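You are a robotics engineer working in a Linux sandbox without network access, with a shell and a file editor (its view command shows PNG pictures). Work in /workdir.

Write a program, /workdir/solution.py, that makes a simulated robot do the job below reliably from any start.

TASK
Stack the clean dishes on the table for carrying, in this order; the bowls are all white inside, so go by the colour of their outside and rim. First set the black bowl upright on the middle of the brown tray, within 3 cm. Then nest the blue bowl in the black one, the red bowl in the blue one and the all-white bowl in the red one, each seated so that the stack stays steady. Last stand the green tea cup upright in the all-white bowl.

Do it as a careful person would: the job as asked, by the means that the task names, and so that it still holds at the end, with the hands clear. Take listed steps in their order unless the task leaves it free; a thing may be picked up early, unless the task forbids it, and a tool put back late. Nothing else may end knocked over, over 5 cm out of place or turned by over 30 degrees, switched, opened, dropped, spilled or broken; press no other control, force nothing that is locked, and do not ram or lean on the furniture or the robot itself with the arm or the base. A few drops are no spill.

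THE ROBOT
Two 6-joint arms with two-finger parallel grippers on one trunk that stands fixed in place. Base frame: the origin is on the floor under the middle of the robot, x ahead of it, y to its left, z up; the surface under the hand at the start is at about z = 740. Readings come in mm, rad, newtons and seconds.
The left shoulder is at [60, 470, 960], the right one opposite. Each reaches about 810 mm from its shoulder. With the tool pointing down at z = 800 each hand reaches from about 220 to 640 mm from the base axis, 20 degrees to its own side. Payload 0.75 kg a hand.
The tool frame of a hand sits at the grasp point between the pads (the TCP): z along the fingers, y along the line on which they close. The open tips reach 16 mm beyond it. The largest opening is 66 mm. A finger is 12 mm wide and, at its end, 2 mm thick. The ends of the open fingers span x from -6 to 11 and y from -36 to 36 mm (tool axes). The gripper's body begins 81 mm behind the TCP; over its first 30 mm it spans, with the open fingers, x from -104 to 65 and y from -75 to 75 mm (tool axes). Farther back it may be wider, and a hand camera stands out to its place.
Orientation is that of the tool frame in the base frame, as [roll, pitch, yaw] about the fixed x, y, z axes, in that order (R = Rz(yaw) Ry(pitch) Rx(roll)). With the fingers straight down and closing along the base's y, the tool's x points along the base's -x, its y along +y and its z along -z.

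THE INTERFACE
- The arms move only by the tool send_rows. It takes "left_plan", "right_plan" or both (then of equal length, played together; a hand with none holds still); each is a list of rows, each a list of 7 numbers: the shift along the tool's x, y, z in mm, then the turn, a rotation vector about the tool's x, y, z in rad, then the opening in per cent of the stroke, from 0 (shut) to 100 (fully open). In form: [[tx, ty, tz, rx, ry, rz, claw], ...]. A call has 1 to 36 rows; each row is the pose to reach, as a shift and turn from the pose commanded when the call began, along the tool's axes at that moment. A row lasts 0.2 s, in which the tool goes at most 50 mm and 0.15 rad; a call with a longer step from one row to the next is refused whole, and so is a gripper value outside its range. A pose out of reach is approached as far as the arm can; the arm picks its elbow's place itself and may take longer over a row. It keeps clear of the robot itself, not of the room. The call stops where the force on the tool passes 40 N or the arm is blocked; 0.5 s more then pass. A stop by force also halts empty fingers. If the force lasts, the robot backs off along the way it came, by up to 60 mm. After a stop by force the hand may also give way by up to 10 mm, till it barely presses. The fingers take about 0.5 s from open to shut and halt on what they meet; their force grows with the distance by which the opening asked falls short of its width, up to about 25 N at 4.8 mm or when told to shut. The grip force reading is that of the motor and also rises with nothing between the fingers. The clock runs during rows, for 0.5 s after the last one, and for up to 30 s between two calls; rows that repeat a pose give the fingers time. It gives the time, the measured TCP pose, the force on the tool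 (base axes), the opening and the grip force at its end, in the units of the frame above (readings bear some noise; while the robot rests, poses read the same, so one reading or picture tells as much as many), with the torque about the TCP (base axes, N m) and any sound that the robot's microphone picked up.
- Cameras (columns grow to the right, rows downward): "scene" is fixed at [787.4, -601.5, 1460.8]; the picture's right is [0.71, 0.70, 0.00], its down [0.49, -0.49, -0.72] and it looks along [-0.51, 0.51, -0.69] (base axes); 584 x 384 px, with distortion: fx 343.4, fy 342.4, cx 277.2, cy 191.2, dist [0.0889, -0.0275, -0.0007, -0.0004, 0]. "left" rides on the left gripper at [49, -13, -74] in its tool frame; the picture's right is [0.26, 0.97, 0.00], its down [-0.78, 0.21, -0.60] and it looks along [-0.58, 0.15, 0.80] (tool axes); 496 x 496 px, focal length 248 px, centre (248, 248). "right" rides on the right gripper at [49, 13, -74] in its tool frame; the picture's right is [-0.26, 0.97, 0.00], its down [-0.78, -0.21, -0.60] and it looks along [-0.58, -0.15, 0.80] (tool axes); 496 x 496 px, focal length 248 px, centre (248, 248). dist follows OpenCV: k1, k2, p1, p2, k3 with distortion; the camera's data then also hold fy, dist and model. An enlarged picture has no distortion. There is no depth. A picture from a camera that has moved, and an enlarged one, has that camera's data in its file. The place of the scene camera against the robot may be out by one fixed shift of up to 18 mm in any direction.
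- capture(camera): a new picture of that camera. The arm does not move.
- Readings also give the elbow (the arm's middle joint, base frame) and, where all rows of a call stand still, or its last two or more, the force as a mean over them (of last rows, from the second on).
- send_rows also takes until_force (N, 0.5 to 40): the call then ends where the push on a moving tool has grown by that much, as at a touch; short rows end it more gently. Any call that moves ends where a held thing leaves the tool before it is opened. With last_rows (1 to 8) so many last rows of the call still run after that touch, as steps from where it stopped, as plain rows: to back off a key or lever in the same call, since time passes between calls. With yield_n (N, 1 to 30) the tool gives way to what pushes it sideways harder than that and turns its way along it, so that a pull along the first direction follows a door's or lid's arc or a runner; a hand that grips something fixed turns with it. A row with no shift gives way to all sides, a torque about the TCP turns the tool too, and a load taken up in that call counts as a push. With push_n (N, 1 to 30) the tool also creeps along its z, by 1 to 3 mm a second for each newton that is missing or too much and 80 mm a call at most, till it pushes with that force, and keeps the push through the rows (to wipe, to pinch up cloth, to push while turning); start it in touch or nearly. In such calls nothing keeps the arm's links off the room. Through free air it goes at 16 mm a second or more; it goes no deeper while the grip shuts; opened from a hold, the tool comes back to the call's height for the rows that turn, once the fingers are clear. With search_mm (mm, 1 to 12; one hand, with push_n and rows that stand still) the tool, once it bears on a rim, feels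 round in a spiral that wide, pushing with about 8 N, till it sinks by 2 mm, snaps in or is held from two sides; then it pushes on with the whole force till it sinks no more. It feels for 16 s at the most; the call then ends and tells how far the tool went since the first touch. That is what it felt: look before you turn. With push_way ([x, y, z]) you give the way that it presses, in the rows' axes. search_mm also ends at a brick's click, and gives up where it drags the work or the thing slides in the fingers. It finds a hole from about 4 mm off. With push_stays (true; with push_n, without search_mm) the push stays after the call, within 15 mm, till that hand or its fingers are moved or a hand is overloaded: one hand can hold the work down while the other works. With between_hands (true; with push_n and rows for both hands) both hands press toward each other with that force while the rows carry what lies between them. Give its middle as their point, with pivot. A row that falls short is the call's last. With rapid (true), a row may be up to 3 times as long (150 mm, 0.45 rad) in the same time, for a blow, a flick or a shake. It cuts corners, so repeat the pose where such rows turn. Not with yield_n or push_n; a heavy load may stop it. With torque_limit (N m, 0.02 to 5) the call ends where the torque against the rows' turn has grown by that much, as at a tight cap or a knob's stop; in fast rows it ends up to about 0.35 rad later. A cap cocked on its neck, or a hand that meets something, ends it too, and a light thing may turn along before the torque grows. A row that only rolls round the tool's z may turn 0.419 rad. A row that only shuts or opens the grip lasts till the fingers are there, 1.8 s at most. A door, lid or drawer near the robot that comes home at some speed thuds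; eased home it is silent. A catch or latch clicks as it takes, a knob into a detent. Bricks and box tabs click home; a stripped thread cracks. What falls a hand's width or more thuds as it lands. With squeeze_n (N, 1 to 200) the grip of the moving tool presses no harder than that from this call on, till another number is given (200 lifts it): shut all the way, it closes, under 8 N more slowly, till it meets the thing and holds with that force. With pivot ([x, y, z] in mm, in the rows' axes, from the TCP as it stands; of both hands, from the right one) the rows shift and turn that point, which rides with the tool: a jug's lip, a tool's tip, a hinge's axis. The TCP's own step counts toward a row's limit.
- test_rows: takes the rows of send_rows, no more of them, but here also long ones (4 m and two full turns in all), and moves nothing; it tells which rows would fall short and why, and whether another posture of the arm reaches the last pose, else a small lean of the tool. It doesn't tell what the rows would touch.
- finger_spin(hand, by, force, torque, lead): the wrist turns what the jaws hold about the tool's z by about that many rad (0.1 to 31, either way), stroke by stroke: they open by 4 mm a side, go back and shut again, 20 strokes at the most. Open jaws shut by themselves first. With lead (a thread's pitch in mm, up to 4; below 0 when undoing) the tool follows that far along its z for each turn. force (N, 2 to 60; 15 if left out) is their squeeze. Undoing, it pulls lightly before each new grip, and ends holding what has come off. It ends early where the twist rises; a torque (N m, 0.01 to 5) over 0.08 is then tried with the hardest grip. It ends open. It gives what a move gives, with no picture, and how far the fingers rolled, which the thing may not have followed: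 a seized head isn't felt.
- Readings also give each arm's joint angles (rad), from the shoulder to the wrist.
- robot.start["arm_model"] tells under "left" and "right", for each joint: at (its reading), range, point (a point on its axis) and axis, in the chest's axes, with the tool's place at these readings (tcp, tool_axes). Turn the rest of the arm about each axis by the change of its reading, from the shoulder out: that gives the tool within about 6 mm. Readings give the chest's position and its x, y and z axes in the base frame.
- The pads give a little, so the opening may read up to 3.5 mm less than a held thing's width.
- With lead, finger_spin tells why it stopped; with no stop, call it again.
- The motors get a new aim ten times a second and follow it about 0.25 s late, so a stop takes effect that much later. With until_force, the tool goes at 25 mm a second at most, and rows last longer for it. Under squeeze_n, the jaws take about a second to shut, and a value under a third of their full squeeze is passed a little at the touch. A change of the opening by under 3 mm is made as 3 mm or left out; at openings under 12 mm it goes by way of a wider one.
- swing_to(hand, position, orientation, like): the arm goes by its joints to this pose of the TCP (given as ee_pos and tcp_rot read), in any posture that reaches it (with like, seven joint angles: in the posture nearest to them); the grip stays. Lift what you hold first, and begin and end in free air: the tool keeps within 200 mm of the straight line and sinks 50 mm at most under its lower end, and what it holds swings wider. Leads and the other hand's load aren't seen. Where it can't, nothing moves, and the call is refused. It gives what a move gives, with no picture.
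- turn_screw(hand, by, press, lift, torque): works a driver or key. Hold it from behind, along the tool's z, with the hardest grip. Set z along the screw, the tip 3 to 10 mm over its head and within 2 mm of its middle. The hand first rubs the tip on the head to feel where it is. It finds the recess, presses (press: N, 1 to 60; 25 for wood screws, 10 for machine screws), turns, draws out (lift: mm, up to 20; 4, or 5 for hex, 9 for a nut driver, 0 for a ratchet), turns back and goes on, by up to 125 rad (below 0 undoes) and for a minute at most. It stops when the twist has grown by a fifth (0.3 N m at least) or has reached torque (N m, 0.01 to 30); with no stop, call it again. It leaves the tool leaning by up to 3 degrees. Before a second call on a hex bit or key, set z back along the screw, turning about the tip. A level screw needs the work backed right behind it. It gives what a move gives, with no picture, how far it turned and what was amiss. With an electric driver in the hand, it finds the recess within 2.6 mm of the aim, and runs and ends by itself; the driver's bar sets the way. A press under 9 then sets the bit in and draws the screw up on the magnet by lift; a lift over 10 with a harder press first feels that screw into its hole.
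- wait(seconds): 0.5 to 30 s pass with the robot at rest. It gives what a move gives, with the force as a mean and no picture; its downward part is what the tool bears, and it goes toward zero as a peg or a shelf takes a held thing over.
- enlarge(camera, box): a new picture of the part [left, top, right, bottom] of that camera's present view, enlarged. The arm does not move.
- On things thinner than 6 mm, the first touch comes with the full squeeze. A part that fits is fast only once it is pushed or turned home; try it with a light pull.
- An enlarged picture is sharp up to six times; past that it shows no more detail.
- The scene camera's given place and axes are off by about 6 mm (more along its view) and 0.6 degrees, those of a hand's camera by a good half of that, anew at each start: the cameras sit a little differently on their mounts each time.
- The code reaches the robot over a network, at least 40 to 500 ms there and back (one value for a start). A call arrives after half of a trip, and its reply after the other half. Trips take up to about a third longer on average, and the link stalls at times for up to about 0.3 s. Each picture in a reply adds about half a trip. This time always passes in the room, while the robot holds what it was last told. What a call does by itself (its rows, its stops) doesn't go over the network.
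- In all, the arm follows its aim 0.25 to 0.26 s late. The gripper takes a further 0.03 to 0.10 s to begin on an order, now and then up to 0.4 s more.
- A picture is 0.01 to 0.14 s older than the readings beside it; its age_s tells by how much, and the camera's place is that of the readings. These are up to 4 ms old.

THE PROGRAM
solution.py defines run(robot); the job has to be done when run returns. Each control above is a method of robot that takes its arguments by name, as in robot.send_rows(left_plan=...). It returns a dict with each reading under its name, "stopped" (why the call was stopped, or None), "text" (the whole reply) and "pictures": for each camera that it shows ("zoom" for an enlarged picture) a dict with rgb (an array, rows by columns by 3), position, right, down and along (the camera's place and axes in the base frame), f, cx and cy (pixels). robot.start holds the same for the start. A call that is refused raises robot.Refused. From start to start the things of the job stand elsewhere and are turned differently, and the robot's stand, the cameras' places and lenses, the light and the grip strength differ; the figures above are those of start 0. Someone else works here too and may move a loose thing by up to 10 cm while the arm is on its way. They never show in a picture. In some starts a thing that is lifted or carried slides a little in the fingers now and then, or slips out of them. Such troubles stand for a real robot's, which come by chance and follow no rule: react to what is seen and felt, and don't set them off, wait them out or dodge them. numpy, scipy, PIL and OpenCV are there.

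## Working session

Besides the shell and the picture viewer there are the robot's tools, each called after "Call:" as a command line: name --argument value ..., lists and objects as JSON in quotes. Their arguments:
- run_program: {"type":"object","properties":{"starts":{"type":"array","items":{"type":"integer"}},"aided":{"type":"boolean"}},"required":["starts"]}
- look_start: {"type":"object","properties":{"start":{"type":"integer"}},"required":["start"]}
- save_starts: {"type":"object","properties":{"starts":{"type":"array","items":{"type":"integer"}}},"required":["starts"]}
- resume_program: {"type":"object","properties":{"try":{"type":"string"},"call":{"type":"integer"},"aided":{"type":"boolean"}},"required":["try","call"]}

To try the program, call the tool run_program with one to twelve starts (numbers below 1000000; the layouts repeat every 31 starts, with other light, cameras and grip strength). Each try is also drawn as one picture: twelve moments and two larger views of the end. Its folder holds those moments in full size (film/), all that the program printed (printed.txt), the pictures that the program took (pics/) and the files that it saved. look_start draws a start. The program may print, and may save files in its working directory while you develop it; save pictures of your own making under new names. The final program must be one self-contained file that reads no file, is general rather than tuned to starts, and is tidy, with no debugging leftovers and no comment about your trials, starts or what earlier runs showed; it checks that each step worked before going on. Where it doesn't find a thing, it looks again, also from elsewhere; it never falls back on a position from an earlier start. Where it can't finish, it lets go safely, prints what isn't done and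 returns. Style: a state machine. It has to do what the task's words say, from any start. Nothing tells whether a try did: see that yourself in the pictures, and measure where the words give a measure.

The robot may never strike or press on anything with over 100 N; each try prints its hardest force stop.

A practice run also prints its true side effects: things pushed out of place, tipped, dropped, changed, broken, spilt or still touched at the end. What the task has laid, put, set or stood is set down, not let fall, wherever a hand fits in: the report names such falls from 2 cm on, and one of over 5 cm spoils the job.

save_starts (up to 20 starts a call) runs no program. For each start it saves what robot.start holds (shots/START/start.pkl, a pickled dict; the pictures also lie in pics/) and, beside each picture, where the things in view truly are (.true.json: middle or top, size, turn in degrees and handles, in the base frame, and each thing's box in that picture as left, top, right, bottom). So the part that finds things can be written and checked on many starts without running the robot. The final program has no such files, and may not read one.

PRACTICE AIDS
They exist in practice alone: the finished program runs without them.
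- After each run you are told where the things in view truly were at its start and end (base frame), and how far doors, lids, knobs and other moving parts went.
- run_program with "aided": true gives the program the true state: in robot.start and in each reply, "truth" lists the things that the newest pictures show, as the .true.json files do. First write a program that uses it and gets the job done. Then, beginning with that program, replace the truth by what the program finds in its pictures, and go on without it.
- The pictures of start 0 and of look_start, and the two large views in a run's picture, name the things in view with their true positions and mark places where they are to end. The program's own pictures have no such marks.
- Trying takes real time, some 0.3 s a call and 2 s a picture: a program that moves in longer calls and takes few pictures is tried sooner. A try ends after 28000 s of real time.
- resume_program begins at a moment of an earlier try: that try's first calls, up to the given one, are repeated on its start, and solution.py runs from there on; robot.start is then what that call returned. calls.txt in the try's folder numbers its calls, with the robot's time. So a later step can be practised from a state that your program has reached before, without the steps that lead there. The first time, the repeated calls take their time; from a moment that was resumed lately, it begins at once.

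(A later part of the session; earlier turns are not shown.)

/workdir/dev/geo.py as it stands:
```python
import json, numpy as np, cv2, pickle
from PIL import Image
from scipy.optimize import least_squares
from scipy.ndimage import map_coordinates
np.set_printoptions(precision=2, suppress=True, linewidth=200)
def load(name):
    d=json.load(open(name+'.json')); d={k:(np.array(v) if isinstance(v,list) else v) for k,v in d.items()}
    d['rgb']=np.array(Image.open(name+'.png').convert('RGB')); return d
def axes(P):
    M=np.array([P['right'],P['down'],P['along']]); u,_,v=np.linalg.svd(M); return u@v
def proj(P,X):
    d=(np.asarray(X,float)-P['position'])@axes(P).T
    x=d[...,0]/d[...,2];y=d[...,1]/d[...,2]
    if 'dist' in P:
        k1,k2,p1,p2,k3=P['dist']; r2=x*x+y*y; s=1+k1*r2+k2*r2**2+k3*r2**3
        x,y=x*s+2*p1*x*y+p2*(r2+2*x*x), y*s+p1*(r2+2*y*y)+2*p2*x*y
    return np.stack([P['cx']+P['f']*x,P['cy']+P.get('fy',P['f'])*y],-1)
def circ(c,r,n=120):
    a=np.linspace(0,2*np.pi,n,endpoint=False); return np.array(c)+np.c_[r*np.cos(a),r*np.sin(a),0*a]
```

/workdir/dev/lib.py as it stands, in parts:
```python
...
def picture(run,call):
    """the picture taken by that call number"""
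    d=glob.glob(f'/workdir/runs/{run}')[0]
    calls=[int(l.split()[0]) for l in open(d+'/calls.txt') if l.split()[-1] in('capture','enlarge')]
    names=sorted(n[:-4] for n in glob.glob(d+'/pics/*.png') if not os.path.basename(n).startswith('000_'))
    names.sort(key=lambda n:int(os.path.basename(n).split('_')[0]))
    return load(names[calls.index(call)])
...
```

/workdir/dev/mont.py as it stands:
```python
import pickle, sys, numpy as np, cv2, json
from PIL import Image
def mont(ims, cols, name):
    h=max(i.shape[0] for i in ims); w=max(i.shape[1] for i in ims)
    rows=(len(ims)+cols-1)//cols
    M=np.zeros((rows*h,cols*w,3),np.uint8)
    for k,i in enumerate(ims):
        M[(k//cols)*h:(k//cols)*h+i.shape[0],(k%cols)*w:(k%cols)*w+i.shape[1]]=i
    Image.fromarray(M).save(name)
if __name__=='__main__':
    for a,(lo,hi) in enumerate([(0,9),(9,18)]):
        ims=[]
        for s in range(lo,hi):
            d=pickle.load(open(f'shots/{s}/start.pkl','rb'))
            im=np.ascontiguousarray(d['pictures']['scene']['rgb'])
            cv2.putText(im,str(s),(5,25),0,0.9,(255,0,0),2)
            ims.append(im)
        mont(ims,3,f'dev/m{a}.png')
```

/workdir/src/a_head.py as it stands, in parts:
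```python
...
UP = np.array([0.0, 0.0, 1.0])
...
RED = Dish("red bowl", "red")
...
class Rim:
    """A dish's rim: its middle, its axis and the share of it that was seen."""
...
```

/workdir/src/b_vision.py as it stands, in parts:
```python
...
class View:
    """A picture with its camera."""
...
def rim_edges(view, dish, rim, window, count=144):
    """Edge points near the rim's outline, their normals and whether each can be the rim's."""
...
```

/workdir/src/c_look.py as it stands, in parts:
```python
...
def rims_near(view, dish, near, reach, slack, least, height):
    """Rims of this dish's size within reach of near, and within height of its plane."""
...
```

Call:
run_program --starts '[16,18,97,46,70,81,108,63]' --aided true

```text
start 16: the program ran to its end; ended at 859 s after 555 calls; force stops 0; side effects: none; picture: runs/019_start16/film.png
truly, at the start (base frame, mm): rice bowl middle [310.0, 156.0, 771.0], turned -4.0 degrees; guest room tray middle [305.0, -100.0, 750.0], turned -90.0 degrees; rice bowl middle [304.0, -345.0, 771.0], turned -95.0 degrees; rice bowl middle [548.0, 110.0, 771.0], turned 41.0 degrees; rice bowl middle [557.0, -337.0, 771.0], turned -140.0 degrees; tea cup middle [543.0, -71.0, 778.0], turned -105.0 degrees; desk bell middle [705.0, -360.0, 771.0], turned -90.0 degrees
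truly, at the end (base frame, mm): rice bowl middle [319.0, -86.0, 775.0], turned -140.0 degrees; guest room tray middle [305.0, -100.0, 750.0], turned -90.0 degrees; rice bowl middle [319.0, -87.0, 796.0], turned 168.0 degrees; rice bowl middle [319.0, -86.0, 810.0], turned 60.0 degrees; rice bowl middle [557.0, -337.0, 771.0], turned -140.0 degrees; tea cup middle [543.0, -71.0, 778.0], turned -105.0 degrees
setback @119 red: the red bowl doesn't come to rest
setback @139 red: the red bowl doesn't come in line
setback @159 red: the red bowl doesn't come in line
setback @179 red: the red bowl doesn't come in line
setback @199 red: the red bowl doesn't come in line
setback @219 red: the red bowl doesn't come in line
setback @239 red: the red bowl doesn't come in line
setback @259 red: the red bowl doesn't come in line
setback @279 red: the red bowl doesn't come in line
setback @299 red: the red bowl doesn't come in line
setback @319 red: the red bowl doesn't come in line
setback @339 red: the red bowl doesn't come in line
setback @359 red: the red bowl doesn't come in line
setback @379 red: the red bowl doesn't come in line
setback @403 red: the red bowl doesn't come to rest
setback @408 red: the stack isn't where it was seen
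setback @429 red: the red bowl doesn't come in line
setback @448 red: a move was stopped (stopped in row 5 (left hand): the held thing left the tool; the commanded pose is now the measured one)
setback @493 red: the red bowl isn't seated
setback @534 red: the red bowl doesn't come to rest
setback @554 red: the red bowl isn't seated
Not done, as the red bowl isn't seated: red bowl, all-white bowl, green tea cup not stacked.

start 18: the program ran to its end; ended at 373 s after 203 calls; force stops 0; side effects: none; picture: runs/019_start18/film.png
truly, at the start (base frame, mm): rice bowl middle [264.0, 390.0, 771.0], turned 32.0 degrees; guest room tray middle [323.0, 100.0, 750.0], turned -90.0 degrees; rice bowl middle [276.0, -182.0, 771.0], turned -150.0 degrees; rice bowl middle [480.0, 383.0, 771.0], turned 148.0 degrees; rice bowl middle [522.0, -32.0, 771.0], turned -105.0 degrees; tea cup middle [622.0, 118.0, 778.0], turned 153.0 degrees; drink can middle [720.0, 300.0, 801.0], turned -60.0 degrees
truly, at the end (base frame, mm): rice bowl middle [330.0, 95.0, 775.0], turned -122.0 degrees; guest room tray middle [323.0, 100.0, 750.0], turned -90.0 degrees; rice bowl middle [330.0, 95.0, 796.0], turned 152.0 degrees; rice bowl middle [330.0, 95.0, 809.0], turned 44.0 degrees; rice bowl middle [330.0, 94.0, 831.0], turned -80.0 degrees; tea cup middle [330.0, 93.0, 849.0], turned 75.0 degrees
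Done: the four bowls are nested on the tray and the cup stands in the top one.

start 97: the program ran to its end; ended at 352 s after 219 calls; force stops 5, the hardest at 40 N; side effects: none; picture: runs/019_start97/film.png
truly, at the start (base frame, mm): rice bowl middle [315.0, 346.0, 771.0], turned -174.0 degrees; guest room tray middle [325.0, 47.0, 750.0], turned -93.0 degrees; rice bowl middle [310.0, -235.0, 771.0], turned -79.0 degrees; rice bowl middle [614.0, 279.0, 771.0], turned 131.0 degrees; rice bowl middle [492.0, -206.0, 771.0], turned -20.0 degrees; tea cup middle [576.0, 104.0, 778.0], turned -89.0 degrees
truly, at the end (base frame, mm): rice bowl middle [326.0, 41.0, 775.0], turned 67.0 degrees; guest room tray middle [325.0, 47.0, 750.0], turned -93.0 degrees; rice bowl middle [326.0, 42.0, 796.0], turned -128.0 degrees; rice bowl middle [326.0, 41.0, 818.0], turned 67.0 degrees; rice bowl middle [326.0, 41.0, 831.0], turned 67.0 degrees; tea cup middle [325.0, 40.0, 849.0], turned -112.0 degrees
setback @180 green: a move was stopped (stopped in row 3 (left hand): the force on the tool passed its limit at 40 N (the readings are from after the stop); the commanded
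setback @183 green: a move was stopped (stopped in row 3 (left hand): the force on the tool passed its limit at 40 N (the readings are from after the stop); the commanded
setback @186 green: a move was stopped (stopped in row 4 (left hand): the force on the tool passed its limit at 40 N (the readings are from after the stop); the commanded
setback @189 green: a move was stopped (stopped in row 3 (left hand): the force on the tool passed its limit at 40 N (the readings are from after the stop); the commanded
setback @192 green: a move was stopped (stopped in row 4 (left hand): the force on the tool passed its limit at 40 N (the readings are from after the stop); the commanded
Done: the four bowls are nested on the tray and the cup stands in the top one.

start 46: the program ran to its end; ended at 346 s after 255 calls; force stops 0; side effects: none; picture: runs/019_start46/film.png
truly, at the start (base frame, mm): rice bowl middle [277.0, 264.0, 771.0], turned -133.0 degrees; guest room tray middle [313.0, 14.0, 750.0], turned -173.0 degrees; rice bowl middle [251.0, -226.0, 771.0], turned 7.0 degrees; rice bowl middle [430.0, 235.0, 771.0], turned -3.0 degrees; rice bowl middle [490.0, -217.0, 771.0], turned -71.0 degrees; tea cup middle [530.0, 62.0, 778.0], turned 11.0 degrees
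truly, at the end (base frame, mm): rice bowl middle [308.0, 8.0, 775.0], turned -6.0 degrees; guest room tray middle [313.0, 14.0, 750.0], turned -173.0 degrees; rice bowl middle [308.0, 8.0, 795.0], turned -68.0 degrees; rice bowl middle [308.0, 8.0, 817.0], turned -84.0 degrees; rice bowl middle [308.0, 8.0, 830.0], turned 24.0 degrees; tea cup middle [308.0, 7.0, 848.0], turned 19.0 degrees
setback @19 black: a move was stopped (stopped in row 6 (left hand): the held thing left the tool; the commanded pose is now the measured one)
setback @39 black: a move was stopped (stopped in row 16 (left hand): the held thing left the tool; the commanded pose is now the measured one)
Done: the four bowls are nested on the tray and the cup stands in the top one.

start 70: the program ran to its end; ended at 365 s after 220 calls; force stops 0; side effects: none; picture: runs/019_start70/film.png
truly, at the start (base frame, mm): rice bowl middle [303.0, 398.0, 771.0], turned -83.0 degrees; guest room tray middle [359.0, 174.0, 750.0], turned 9.0 degrees; rice bowl middle [329.0, -124.0, 771.0], turned -2.0 degrees; rice bowl middle [533.0, 402.0, 771.0], turned -166.0 degrees; rice bowl middle [597.0, -151.0, 771.0], turned 80.0 degrees; tea cup middle [677.0, 191.0, 778.0], turned 126.0 degrees; drink can middle [670.0, 350.0, 801.0], turned -60.0 degrees
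truly, at the end (base frame, mm): rice bowl middle [366.0, 173.0, 775.0], turned -151.0 degrees; guest room tray middle [360.0, 174.0, 750.0], turned 9.0 degrees; rice bowl middle [366.0, 172.0, 796.0], turned 14.0 degrees; rice bowl middle [366.0, 173.0, 809.0], turned 86.0 degrees; rice bowl middle [365.0, 173.0, 823.0], turned 158.0 degrees; tea cup middle [367.0, 173.0, 841.0], turned 167.0 degrees
setback @55 blue: the fingers don't get round the blue bowl's rim
Done: the four bowls are nested on the tray and the cup stands in the top one.

start 81: the program ran to its end; ended at 302 s after 221 calls; force stops 0; side effects: none; picture: runs/019_start81/film.png
truly, at the start (base frame, mm): rice bowl middle [340.0, 308.0, 771.0], turned -90.0 degrees; guest room tray middle [370.0, 95.0, 750.0], turned 176.0 degrees; rice bowl middle [267.0, -181.0, 771.0], turned 26.0 degrees; rice bowl middle [581.0, 299.0, 771.0], turned 73.0 degrees; rice bowl middle [494.0, -124.0, 771.0], turned 38.0 degrees; tea cup middle [610.0, 48.0, 778.0], turned -76.0 degrees; drink can middle [720.0, 200.0, 801.0], turned -60.0 degrees
truly, at the end (base frame, mm): rice bowl middle [370.0, 89.0, 775.0], turned 152.0 degrees; guest room tray middle [370.0, 95.0, 750.0], turned 176.0 degrees; rice bowl middle [370.0, 89.0, 788.0], turned -28.0 degrees; rice bowl middle [370.0, 89.0, 801.0], turned 44.0 degrees; rice bowl middle [370.0, 90.0, 823.0], turned 58.0 degrees; tea cup middle [369.0, 88.0, 841.0], turned -147.0 degrees
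setback @100 red: the fingers don't get round the red bowl's rim
Done: the four bowls are nested on the tray and the cup stands in the top one.

start 108: the program ran to its end; ended at 839 s after 448 calls; force stops 0; side effects: none; picture: runs/019_start108/film.png
truly, at the start (base frame, mm): rice bowl middle [277.0, 264.0, 771.0], turned -133.0 degrees; guest room tray middle [313.0, 14.0, 750.0], turned -173.0 degrees; rice bowl middle [251.0, -226.0, 771.0], turned 7.0 degrees; rice bowl middle [430.0, 235.0, 771.0], turned -3.0 degrees; rice bowl middle [490.0, -217.0, 771.0], turned -71.0 degrees; tea cup middle [530.0, 62.0, 778.0], turned 11.0 degrees
truly, at the end (base frame, mm): rice bowl middle [309.0, 4.0, 775.0], turned -50.0 degrees; guest room tray middle [313.0, 14.0, 750.0], turned -173.0 degrees; rice bowl middle [309.0, 4.0, 796.0], turned -34.0 degrees; rice bowl middle [309.0, 3.0, 818.0], turned -84.0 degrees; rice bowl middle [309.0, 4.0, 831.0], turned -12.0 degrees; tea cup middle [308.0, 5.0, 849.0], turned -151.0 degrees
setback @19 black: a move was stopped (stopped in row 6 (left hand): the held thing left the tool; the commanded pose is now the measured one)
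setback @201 green: a move was stopped (stopped in row 5 (left hand): the held thing left the tool; the commanded pose is now the measured one)
setback @285 green: a move was stopped (out of reach)
setback @327 green: no hand can carry the green tea cup
Done: the four bowls are nested on the tray and the cup stands in the top one.

start 63: the program ran to its end; ended at 293 s after 217 calls; force stops 0; side effects: none; picture: runs/019_start63/film.png
truly, at the start (base frame, mm): rice bowl middle [244.0, 105.0, 771.0], turned -162.0 degrees; guest room tray middle [350.0, -142.0, 750.0], turned -90.0 degrees; rice bowl middle [320.0, -395.0, 771.0], turned 13.0 degrees; rice bowl middle [384.0, 106.0, 771.0], turned 142.0 degrees; rice bowl middle [559.0, -391.0, 771.0], turned 54.0 degrees; tea cup middle [607.0, -228.0, 778.0], turned -8.0 degrees; drink can middle [670.0, 100.0, 801.0], turned -60.0 degrees
truly, at the end (base frame, mm): rice bowl middle [356.0, -136.0, 775.0], turned -117.0 degrees; guest room tray middle [350.0, -142.0, 750.0], turned -90.0 degrees; rice bowl middle [356.0, -136.0, 788.0], turned 135.0 degrees; rice bowl middle [356.0, -136.0, 801.0], turned 135.0 degrees; rice bowl middle [356.0, -136.0, 820.0], turned 127.0 degrees; tea cup middle [356.0, -135.0, 838.0], turned 18.0 degrees
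setback @13 black: the fingers don't get round the black bowl's rim
Done: the four bowls are nested on the tray and the cup stands in the top one.
```

```bash
cd /workdir; grep -v "find_dishes" runs/019_start16/trace.txt | cut -c1-180 | awk '/^CHOOSE/{n++} n<=1 && (/sight|CHOOSE|az |stack_fault/)' | head; grep -v "find_dishes" runs/019_start16/trace.txt | cut -c1-180 | awk '/red (left|right) az/{f=1} f' | head -44
```

```text
CHOOSE #9 t10
    black left az 245/111 f1 p0.00 c0.3 tray [ 294.  -136.5  760. ] cans [array([712.,  80., 862.])] shift [ 0.   0.  -0.2]
   #24 sight black [ 300. -124.  858.] d[ 3.  6. 15.] n1.5 s0.58 above 53.0 aside [ 6.  12.2] tilt 1.5 F [-8.4 19.1 -1. ] TRUE [302 -98 814]t2y-130
   #26 sight black [ 299. -130.  826.] d[5. 5. 7.] n0.4 s0.72 above 20.7 aside [5.1 6.8] tilt 0.4 F [ 0.2 -3.   4.8] TRUE [306 -99 789]t1y-130
   #34 sight black [ 300. -132.  811.] d[5. 5. 6.] n1.5 s0.72 above 6.0 aside [6.2 4.2] tilt 1.5 F [-5. 11. -2.] TRUE [ 308 -101  775]t1y-130
    red left az 140/112 f-1 p0.00 c0.1 tray [ 294.  -136.5  760. ] cans [array([712.,  80., 862.])] shift [ 0.   0.  -0.2]
WATCH #94 t164
   #97 find_stack blue [ 310. -104.  826.] d[ 1.  1. -0.] n2.5 s0.94  TRUE [ 311 -100  797]t1y178 [ 311 -101  775]t0y-130
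REACH #97 t173
   #99 reach red [547. 112. 798.] d[ 9. 35. -1.] n1.2 s0.82  TRUE [548 110 771]t0y41
STRADDLE #99 t181
   #101 straddle red [550. 112. 799.] d[3. 0. 0.] n1.1 s0.67 togo [-3.9 -5.4 29.5] TRUE [548 110 771]t0y41
   #103 straddle red [550. 112. 799.] d[ 0. -0.  0.] n1.3 s0.37 togo [-0.6 -2.5 -1.1] TRUE [548 110 771]t0y41
PINCH #103 t188
   F [-14.    7.9   3.6] gap 3.4 z 802.6
LIFT #104 t190
   #106 feel_dish red [549. 120. 801.] d[ 1.  6. -2.] n4.8 s0.44 gap 3.4 bite 12.5 [ -1.5 -51.3  18.7] [ -2.4 -16.5 -54.8] TRUE [546 118 774]t4y48
CARRY #106 t192
   #108 feel_dish red [ 311. -100.  915.] d[ 0. -0. -0.] n1.7 s0.41 gap 3.4 bite 12.6 [ -1.5 -51.3  18.9] [ -2.4 -16.9 -54.7] TRUE [ 309 -101  887]t1y19 [ 311 -100  797]t1y178
AIM #108 t200
   #110 sight red [ 307. -102.  915.] d[ 0. -2.  5.] n1.2 s0.69 above 71.4 aside [0.7 2.5] tilt 1.4 F [-6.8 17.2 -2.2] TRUE [ 309 -101  887]t1y19 [ 311 -100  797]t1y178
LOWER #110 t200
   #112 sight red [ 307. -100.  866.] d[-0.  2. -2.] n2.3 s0.54 above 23.0 aside [-1.6  4.1] tilt 0.4 F [0.3 1.7 4. ] TRUE [ 307 -100  840]t1y19 [ 311 -100  797]t1y178
   #114 sight red NONE  TRUE [ 309 -102  825]t2y19 [ 311 -100  797]t1y178
SET_DOWN #114 t207
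   #119 sight red [ 301. -122.  864.] d[ -8. -19.  18.] n2.8 s0.42 above 20.8 aside [ -6.8 -18.4] tilt 2.2 F [ 3.5 -6.  -4.1] TRUE [ 310 -104  820]t2y19 [ 311 -102  797]t3y178
   SETBACK the red bowl doesn't come to rest
   F [ 3.5 -6.  -4.1] gap 3.4 z 851.7
RECOVER #119 t213
   #121 feel_dish red [ 312. -103.  880.] d[ 0. -0. -0.] n0.9 s0.37 gap 3.4 bite 12.5 [ -1.6 -51.4  19.1] [ -2.4 -16.9 -54.7] TRUE [ 310 -104  852]t2y19 [ 311 -101  797]t1y178
CARRY #121 t216
   #123 feel_dish red [327. -82. 923.] d[-0.  0.  0.] n1.0 s0.45 gap 3.4 bite 12.6 [ -1.6 -51.3  19. ] [ -2.4 -17.  -54.7] TRUE [324 -84 895]t1y19 [ 311 -101  797]t1y178
AIM #123 t220
   #125 sight red [322. -83. 923.] d[ 10.  20. -15.] n2.0 s0.83 above 79.4 aside [15.9 21.4] tilt 1.7 F [  9.9 -23.1  -1.9] TRUE [324 -83 895]t1y19 [ 311 -101  797]t1y178
LOWER #125 t220
   #127 sight red [ 302. -121.  885.] d[ -6. -15.  10.] n2.4 s0.47 above 42.0 aside [ -5.3 -16.9] tilt 2.0 F [-5.5 16.4  0.2] TRUE [ 310 -106  846]t1y19 [ 311 -101  797]t1y178
   #129 sight red [ 304. -113.  881.] d[-4. -7.  7.] n3.6 s0.45 above 38.1 aside [-4.1 -8.8] tilt 2.0 F [  9.2 -24.2  -4.3] TRUE [315 -90 835]t3y19 [ 311 -100  797]t1y178
   #131 sight red [316. -80. 852.] d[  8.  22. -18.] n4.6 s0.61 above 8.0 aside [ 7.4 24.3] tilt 3.4 F [ 1.7 -3.6  3.5] TRUE [318 -77 824]t5y19 [314 -90 800]t12y178
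   #133 sight red [ 299. -123.  886.] d[ -7. -20.  19.] n3.1 s0.44 above 43.3 aside [ -8.2 -19. ] tilt 2.5 F [-8.  20.1 -1.6] TRUE [ 309 -101  840]t2y19 [ 311 -101  796]t1y178
   #135 sight red [315. -93. 863.] d[  5.  14. -12.] n3.4 s0.48 above 20.1 aside [ 6.2 11.1] tilt 2.7 F [  7.5 -20.2  -5.4] TRUE [320 -83 830]t4y19 [314 -96 799]t6y177
   #137 sight red [309. -93. 863.] d[ 4.  8. -6.] n3.7 s0.54 above 19.7 aside [ 0.4 10.7] tilt 1.2 F [  7.1 -16.   -4.6] TRUE [311 -93 836]t2y19 [ 311 -101  796]t1y177
   #139 sight red [ 303. -119.  885.] d[ -6. -16.  13.] n2.0 s0.44 above 41.7 aside [ -4.8 -15.1] tilt 2.0 F [-8.2 20.7 -2.4] TRUE [ 310 -103  844]t1y20 [ 311 -101  796]t1y177
   SETBACK the red bowl doesn't come in line
RECOVER #139 t241
   #141 feel_dish red [ 313. -104.  902.] d[ 0. -0. -0.] n0.9 s0.37 gap 3.4 bite 12.4 [ -1.6 -51.3  19.2] [ -2.5 -16.9 -54.7] TRUE [ 310 -105  874]t1y20 [ 311 -101  796]t1y177
CARRY #141 t244
   #143 feel_dish red [325. -85. 919.] d[ 0. -1. -5.] n2.8 s0.56 gap 3.4 bite 7.4 [ -1.2 -51.1  24.8] [ -4.3 -17.2 -54.5] TRUE [322 -87 890]t2y19 [ 311 -101  796]t1y177
AIM #143 t248
   #145 sight red [319. -86. 919.] d[  9.  18. -12.] n2.0 s0.80 above 75.4 aside [13.4 18.2] tilt 3.5 F [ 10.3 -23.3  -1.2] TRUE [322 -87 891]t2y19 [ 311 -101  796]t1y177
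```

```bash
cd /workdir; grep -v "find_dishes" runs/019_start97/trace.txt | cut -c1-170 | awk '/green (left|right) az/{f=1} f' | head -22; awk '$1>=170 && $1<=198' runs/019_start97/forces.txt
```

```text
    green left az 144/120 f1 p0.00 c0.3 tray [302.1  53.2 760. ] cans [array([744., 240., 862.])] shift [ 0.   0.  -0.3]
WATCH #165 t264
   #168 find_stack white [320.  24. 845.] d[ 0.  1. -2.] n3.3 s0.93  TRUE [326  43 831]t1y67 [326  43 818]t1y67
REACH #168 t271
   #170 reach green [575. 107. 815.] d[23. -5.  2.] n3.2 s0.93  TRUE [576 104 778]t0y-89
STRADDLE #170 t277
   #172 straddle green [576. 105. 815.] d[ 1. -2. -0.] n1.9 s0.76 togo [ 0.1  1.9 30.1] TRUE [576 104 778]t0y-89
   #174 straddle green [576. 104. 815.] d[ 0. -1. -0.] n1.5 s0.70 togo [  0.7   4.4 -12.1] TRUE [576 104 778]t0y-89
   #176 straddle green [576. 105. 815.] d[-0.  0. -0.] n1.7 s0.74 togo [ 0.1  1.1 -1.6] TRUE [576 104 778]t0y-89
PINCH #176 t285
   F [-6.5  3.6 -0.9] gap 3.2 z 813.7
LIFT #177 t288
   #179 feel_dish green [573. 107. 830.] d[-2.  1.  0.] n3.1 s0.56 gap 3.2 bite 19.8 [ 4.5 30.6 -2. ] [  0.4   3.4 -57.2] TRUE [573 107 792]t1y-89
CARRY #179 t289
   !! stopped 180 stopped in row 3 (left hand): the force on the tool passed its limit at 40 N (the readings are from after the stop); the commanded pose is now the measu
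   SETBACK a move was stopped (stopped in row 3 (left hand): the force on the tool passed its limit at 40 N (the readings are from after the stop); the commanded pose is 
RECOVER #180 t291
   #182 feel_dish green [568. 111. 851.] d[-0.  0.  0.] n4.4 s0.60 gap 3.2 bite 19.9 [ 4.5 30.5 -2. ] [  0.2   3.5 -57.2] TRUE [567 111 813]t2y-90
CARRY #182 t293
   !! stopped 183 stopped in row 3 (left hand): the force on the tool passed its limit at 40 N (the readings are from after the stop); the commanded pose is now the measu
   SETBACK a move was stopped (stopped in row 3 (left hand): the force on the tool passed its limit at 40 N (the readings are from after the stop); the commanded pose is 
RECOVER #183 t295
171 left -22.4 15.3 0.7 0.628 1.157 0.351 -0.016 1.634 -1.581 42.0 10
173 left 13.1 -9.5 -0.4 0.628 1.138 0.534 -0.014 1.47 -1.574 42.0 5
175 left 18.5 -12.9 -4.0 0.628 1.14 0.496 -0.014 1.496 -1.576 42.0 4
177 left -6.5 3.6 -0.9 0.627 1.138 0.496 -0.01 1.496 -1.574 3.2 5
178 left 12.3 -8.8 -8.5 0.627 1.133 0.459 -0.012 1.545 -1.574 3.2 5
180 left -30.5 21.6 -3.4 0.627 1.101 0.499 -0.014 1.531 -1.574 3.2 22
181 left -20.9 14.3 -5.1 0.627 1.108 0.435 -0.012 1.614 -1.58 3.2 6
183 left -29.5 20.9 -3.4 0.63 1.04 0.592 -0.017 1.51 -1.574 3.2 19
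184 left -20.7 14.0 -3.2 0.628 1.086 0.398 -0.016 1.667 -1.576 3.2 6
186 left -28.5 21.1 -3.6 0.628 1.052 0.578 -0.016 1.536 -1.576 3.2 20
187 left -9.8 6.9 0.0 0.628 1.059 0.454 -0.016 1.648 -1.576 3.2 6
189 left -30.2 21.3 -2.3 0.63 1.012 0.634 -0.017 1.515 -1.573 3.2 20
190 left -28.8 21.5 -4.5 0.628 1.023 0.52 -0.016 1.623 -1.574 3.2 6
192 left -29.4 19.9 -2.0 0.63 0.986 0.691 -0.017 1.487 -1.574 3.2 19
193 left -19.0 15.4 -5.9 0.63 0.99 0.599 -0.017 1.58 -1.574 3.2 6
195 left 13.2 -22.1 1.5 1.051 0.435 1.302 -0.01 1.388 -1.566 3.2 19
```

```bash
cd /workdir/dev; python3 - <<'E'
from lib import *
ims=[]
for c,p in ((110,[307,-102,915]),(112,[307,-100,866]),(114,[309,-103,853]),(119,[310,-104,847]),(127,[310,-106,873]),(103,[550,112,799])):
    v=View(picture('019_start16',c)); print(v.white)
    im=np.ascontiguousarray(np.clip(v.rgb,0,255).astype(np.uint8))
    rs=list(rims_near(v,RED,Rim(np.array(p,float),UP),25,.2,.2,40))
    print(c,[(r.centre.round(),round(r.seen,2)) for r in rs])
    r=rs[0]; e,n,g=rim_edges(v,RED,r,4)
    for q,k in zip(e,g): cv2.circle(im,tuple(q.round().astype(int).tolist()),1,(0,255,0) if k else (0,0,255),-1)
    ims.append(im)
mont(ims,3,'m.png')
E
```

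```text
238.0
110 [(array([308., -99., 914.]), 0.69), (array([308., -99., 914.]), 0.69)]
222.0
112 [(array([ 297., -124.,  889.]), 0.4), (array([ 297., -124.,  888.]), 0.41)]
209.0
114 [(array([ 303., -116.,  865.]), 0.4), (array([ 301., -120.,  870.]), 0.47)]
227.0
119 [(array([ 303., -120.,  863.]), 0.43), (array([ 303., -120.,  863.]), 0.42)]
228.0
127 [(array([ 304., -118.,  884.]), 0.45), (array([ 304., -118.,  884.]), 0.45)]
212.0
103 [(array([550., 109., 797.]), 0.37), (array([550., 110., 797.]), 0.37)]
```

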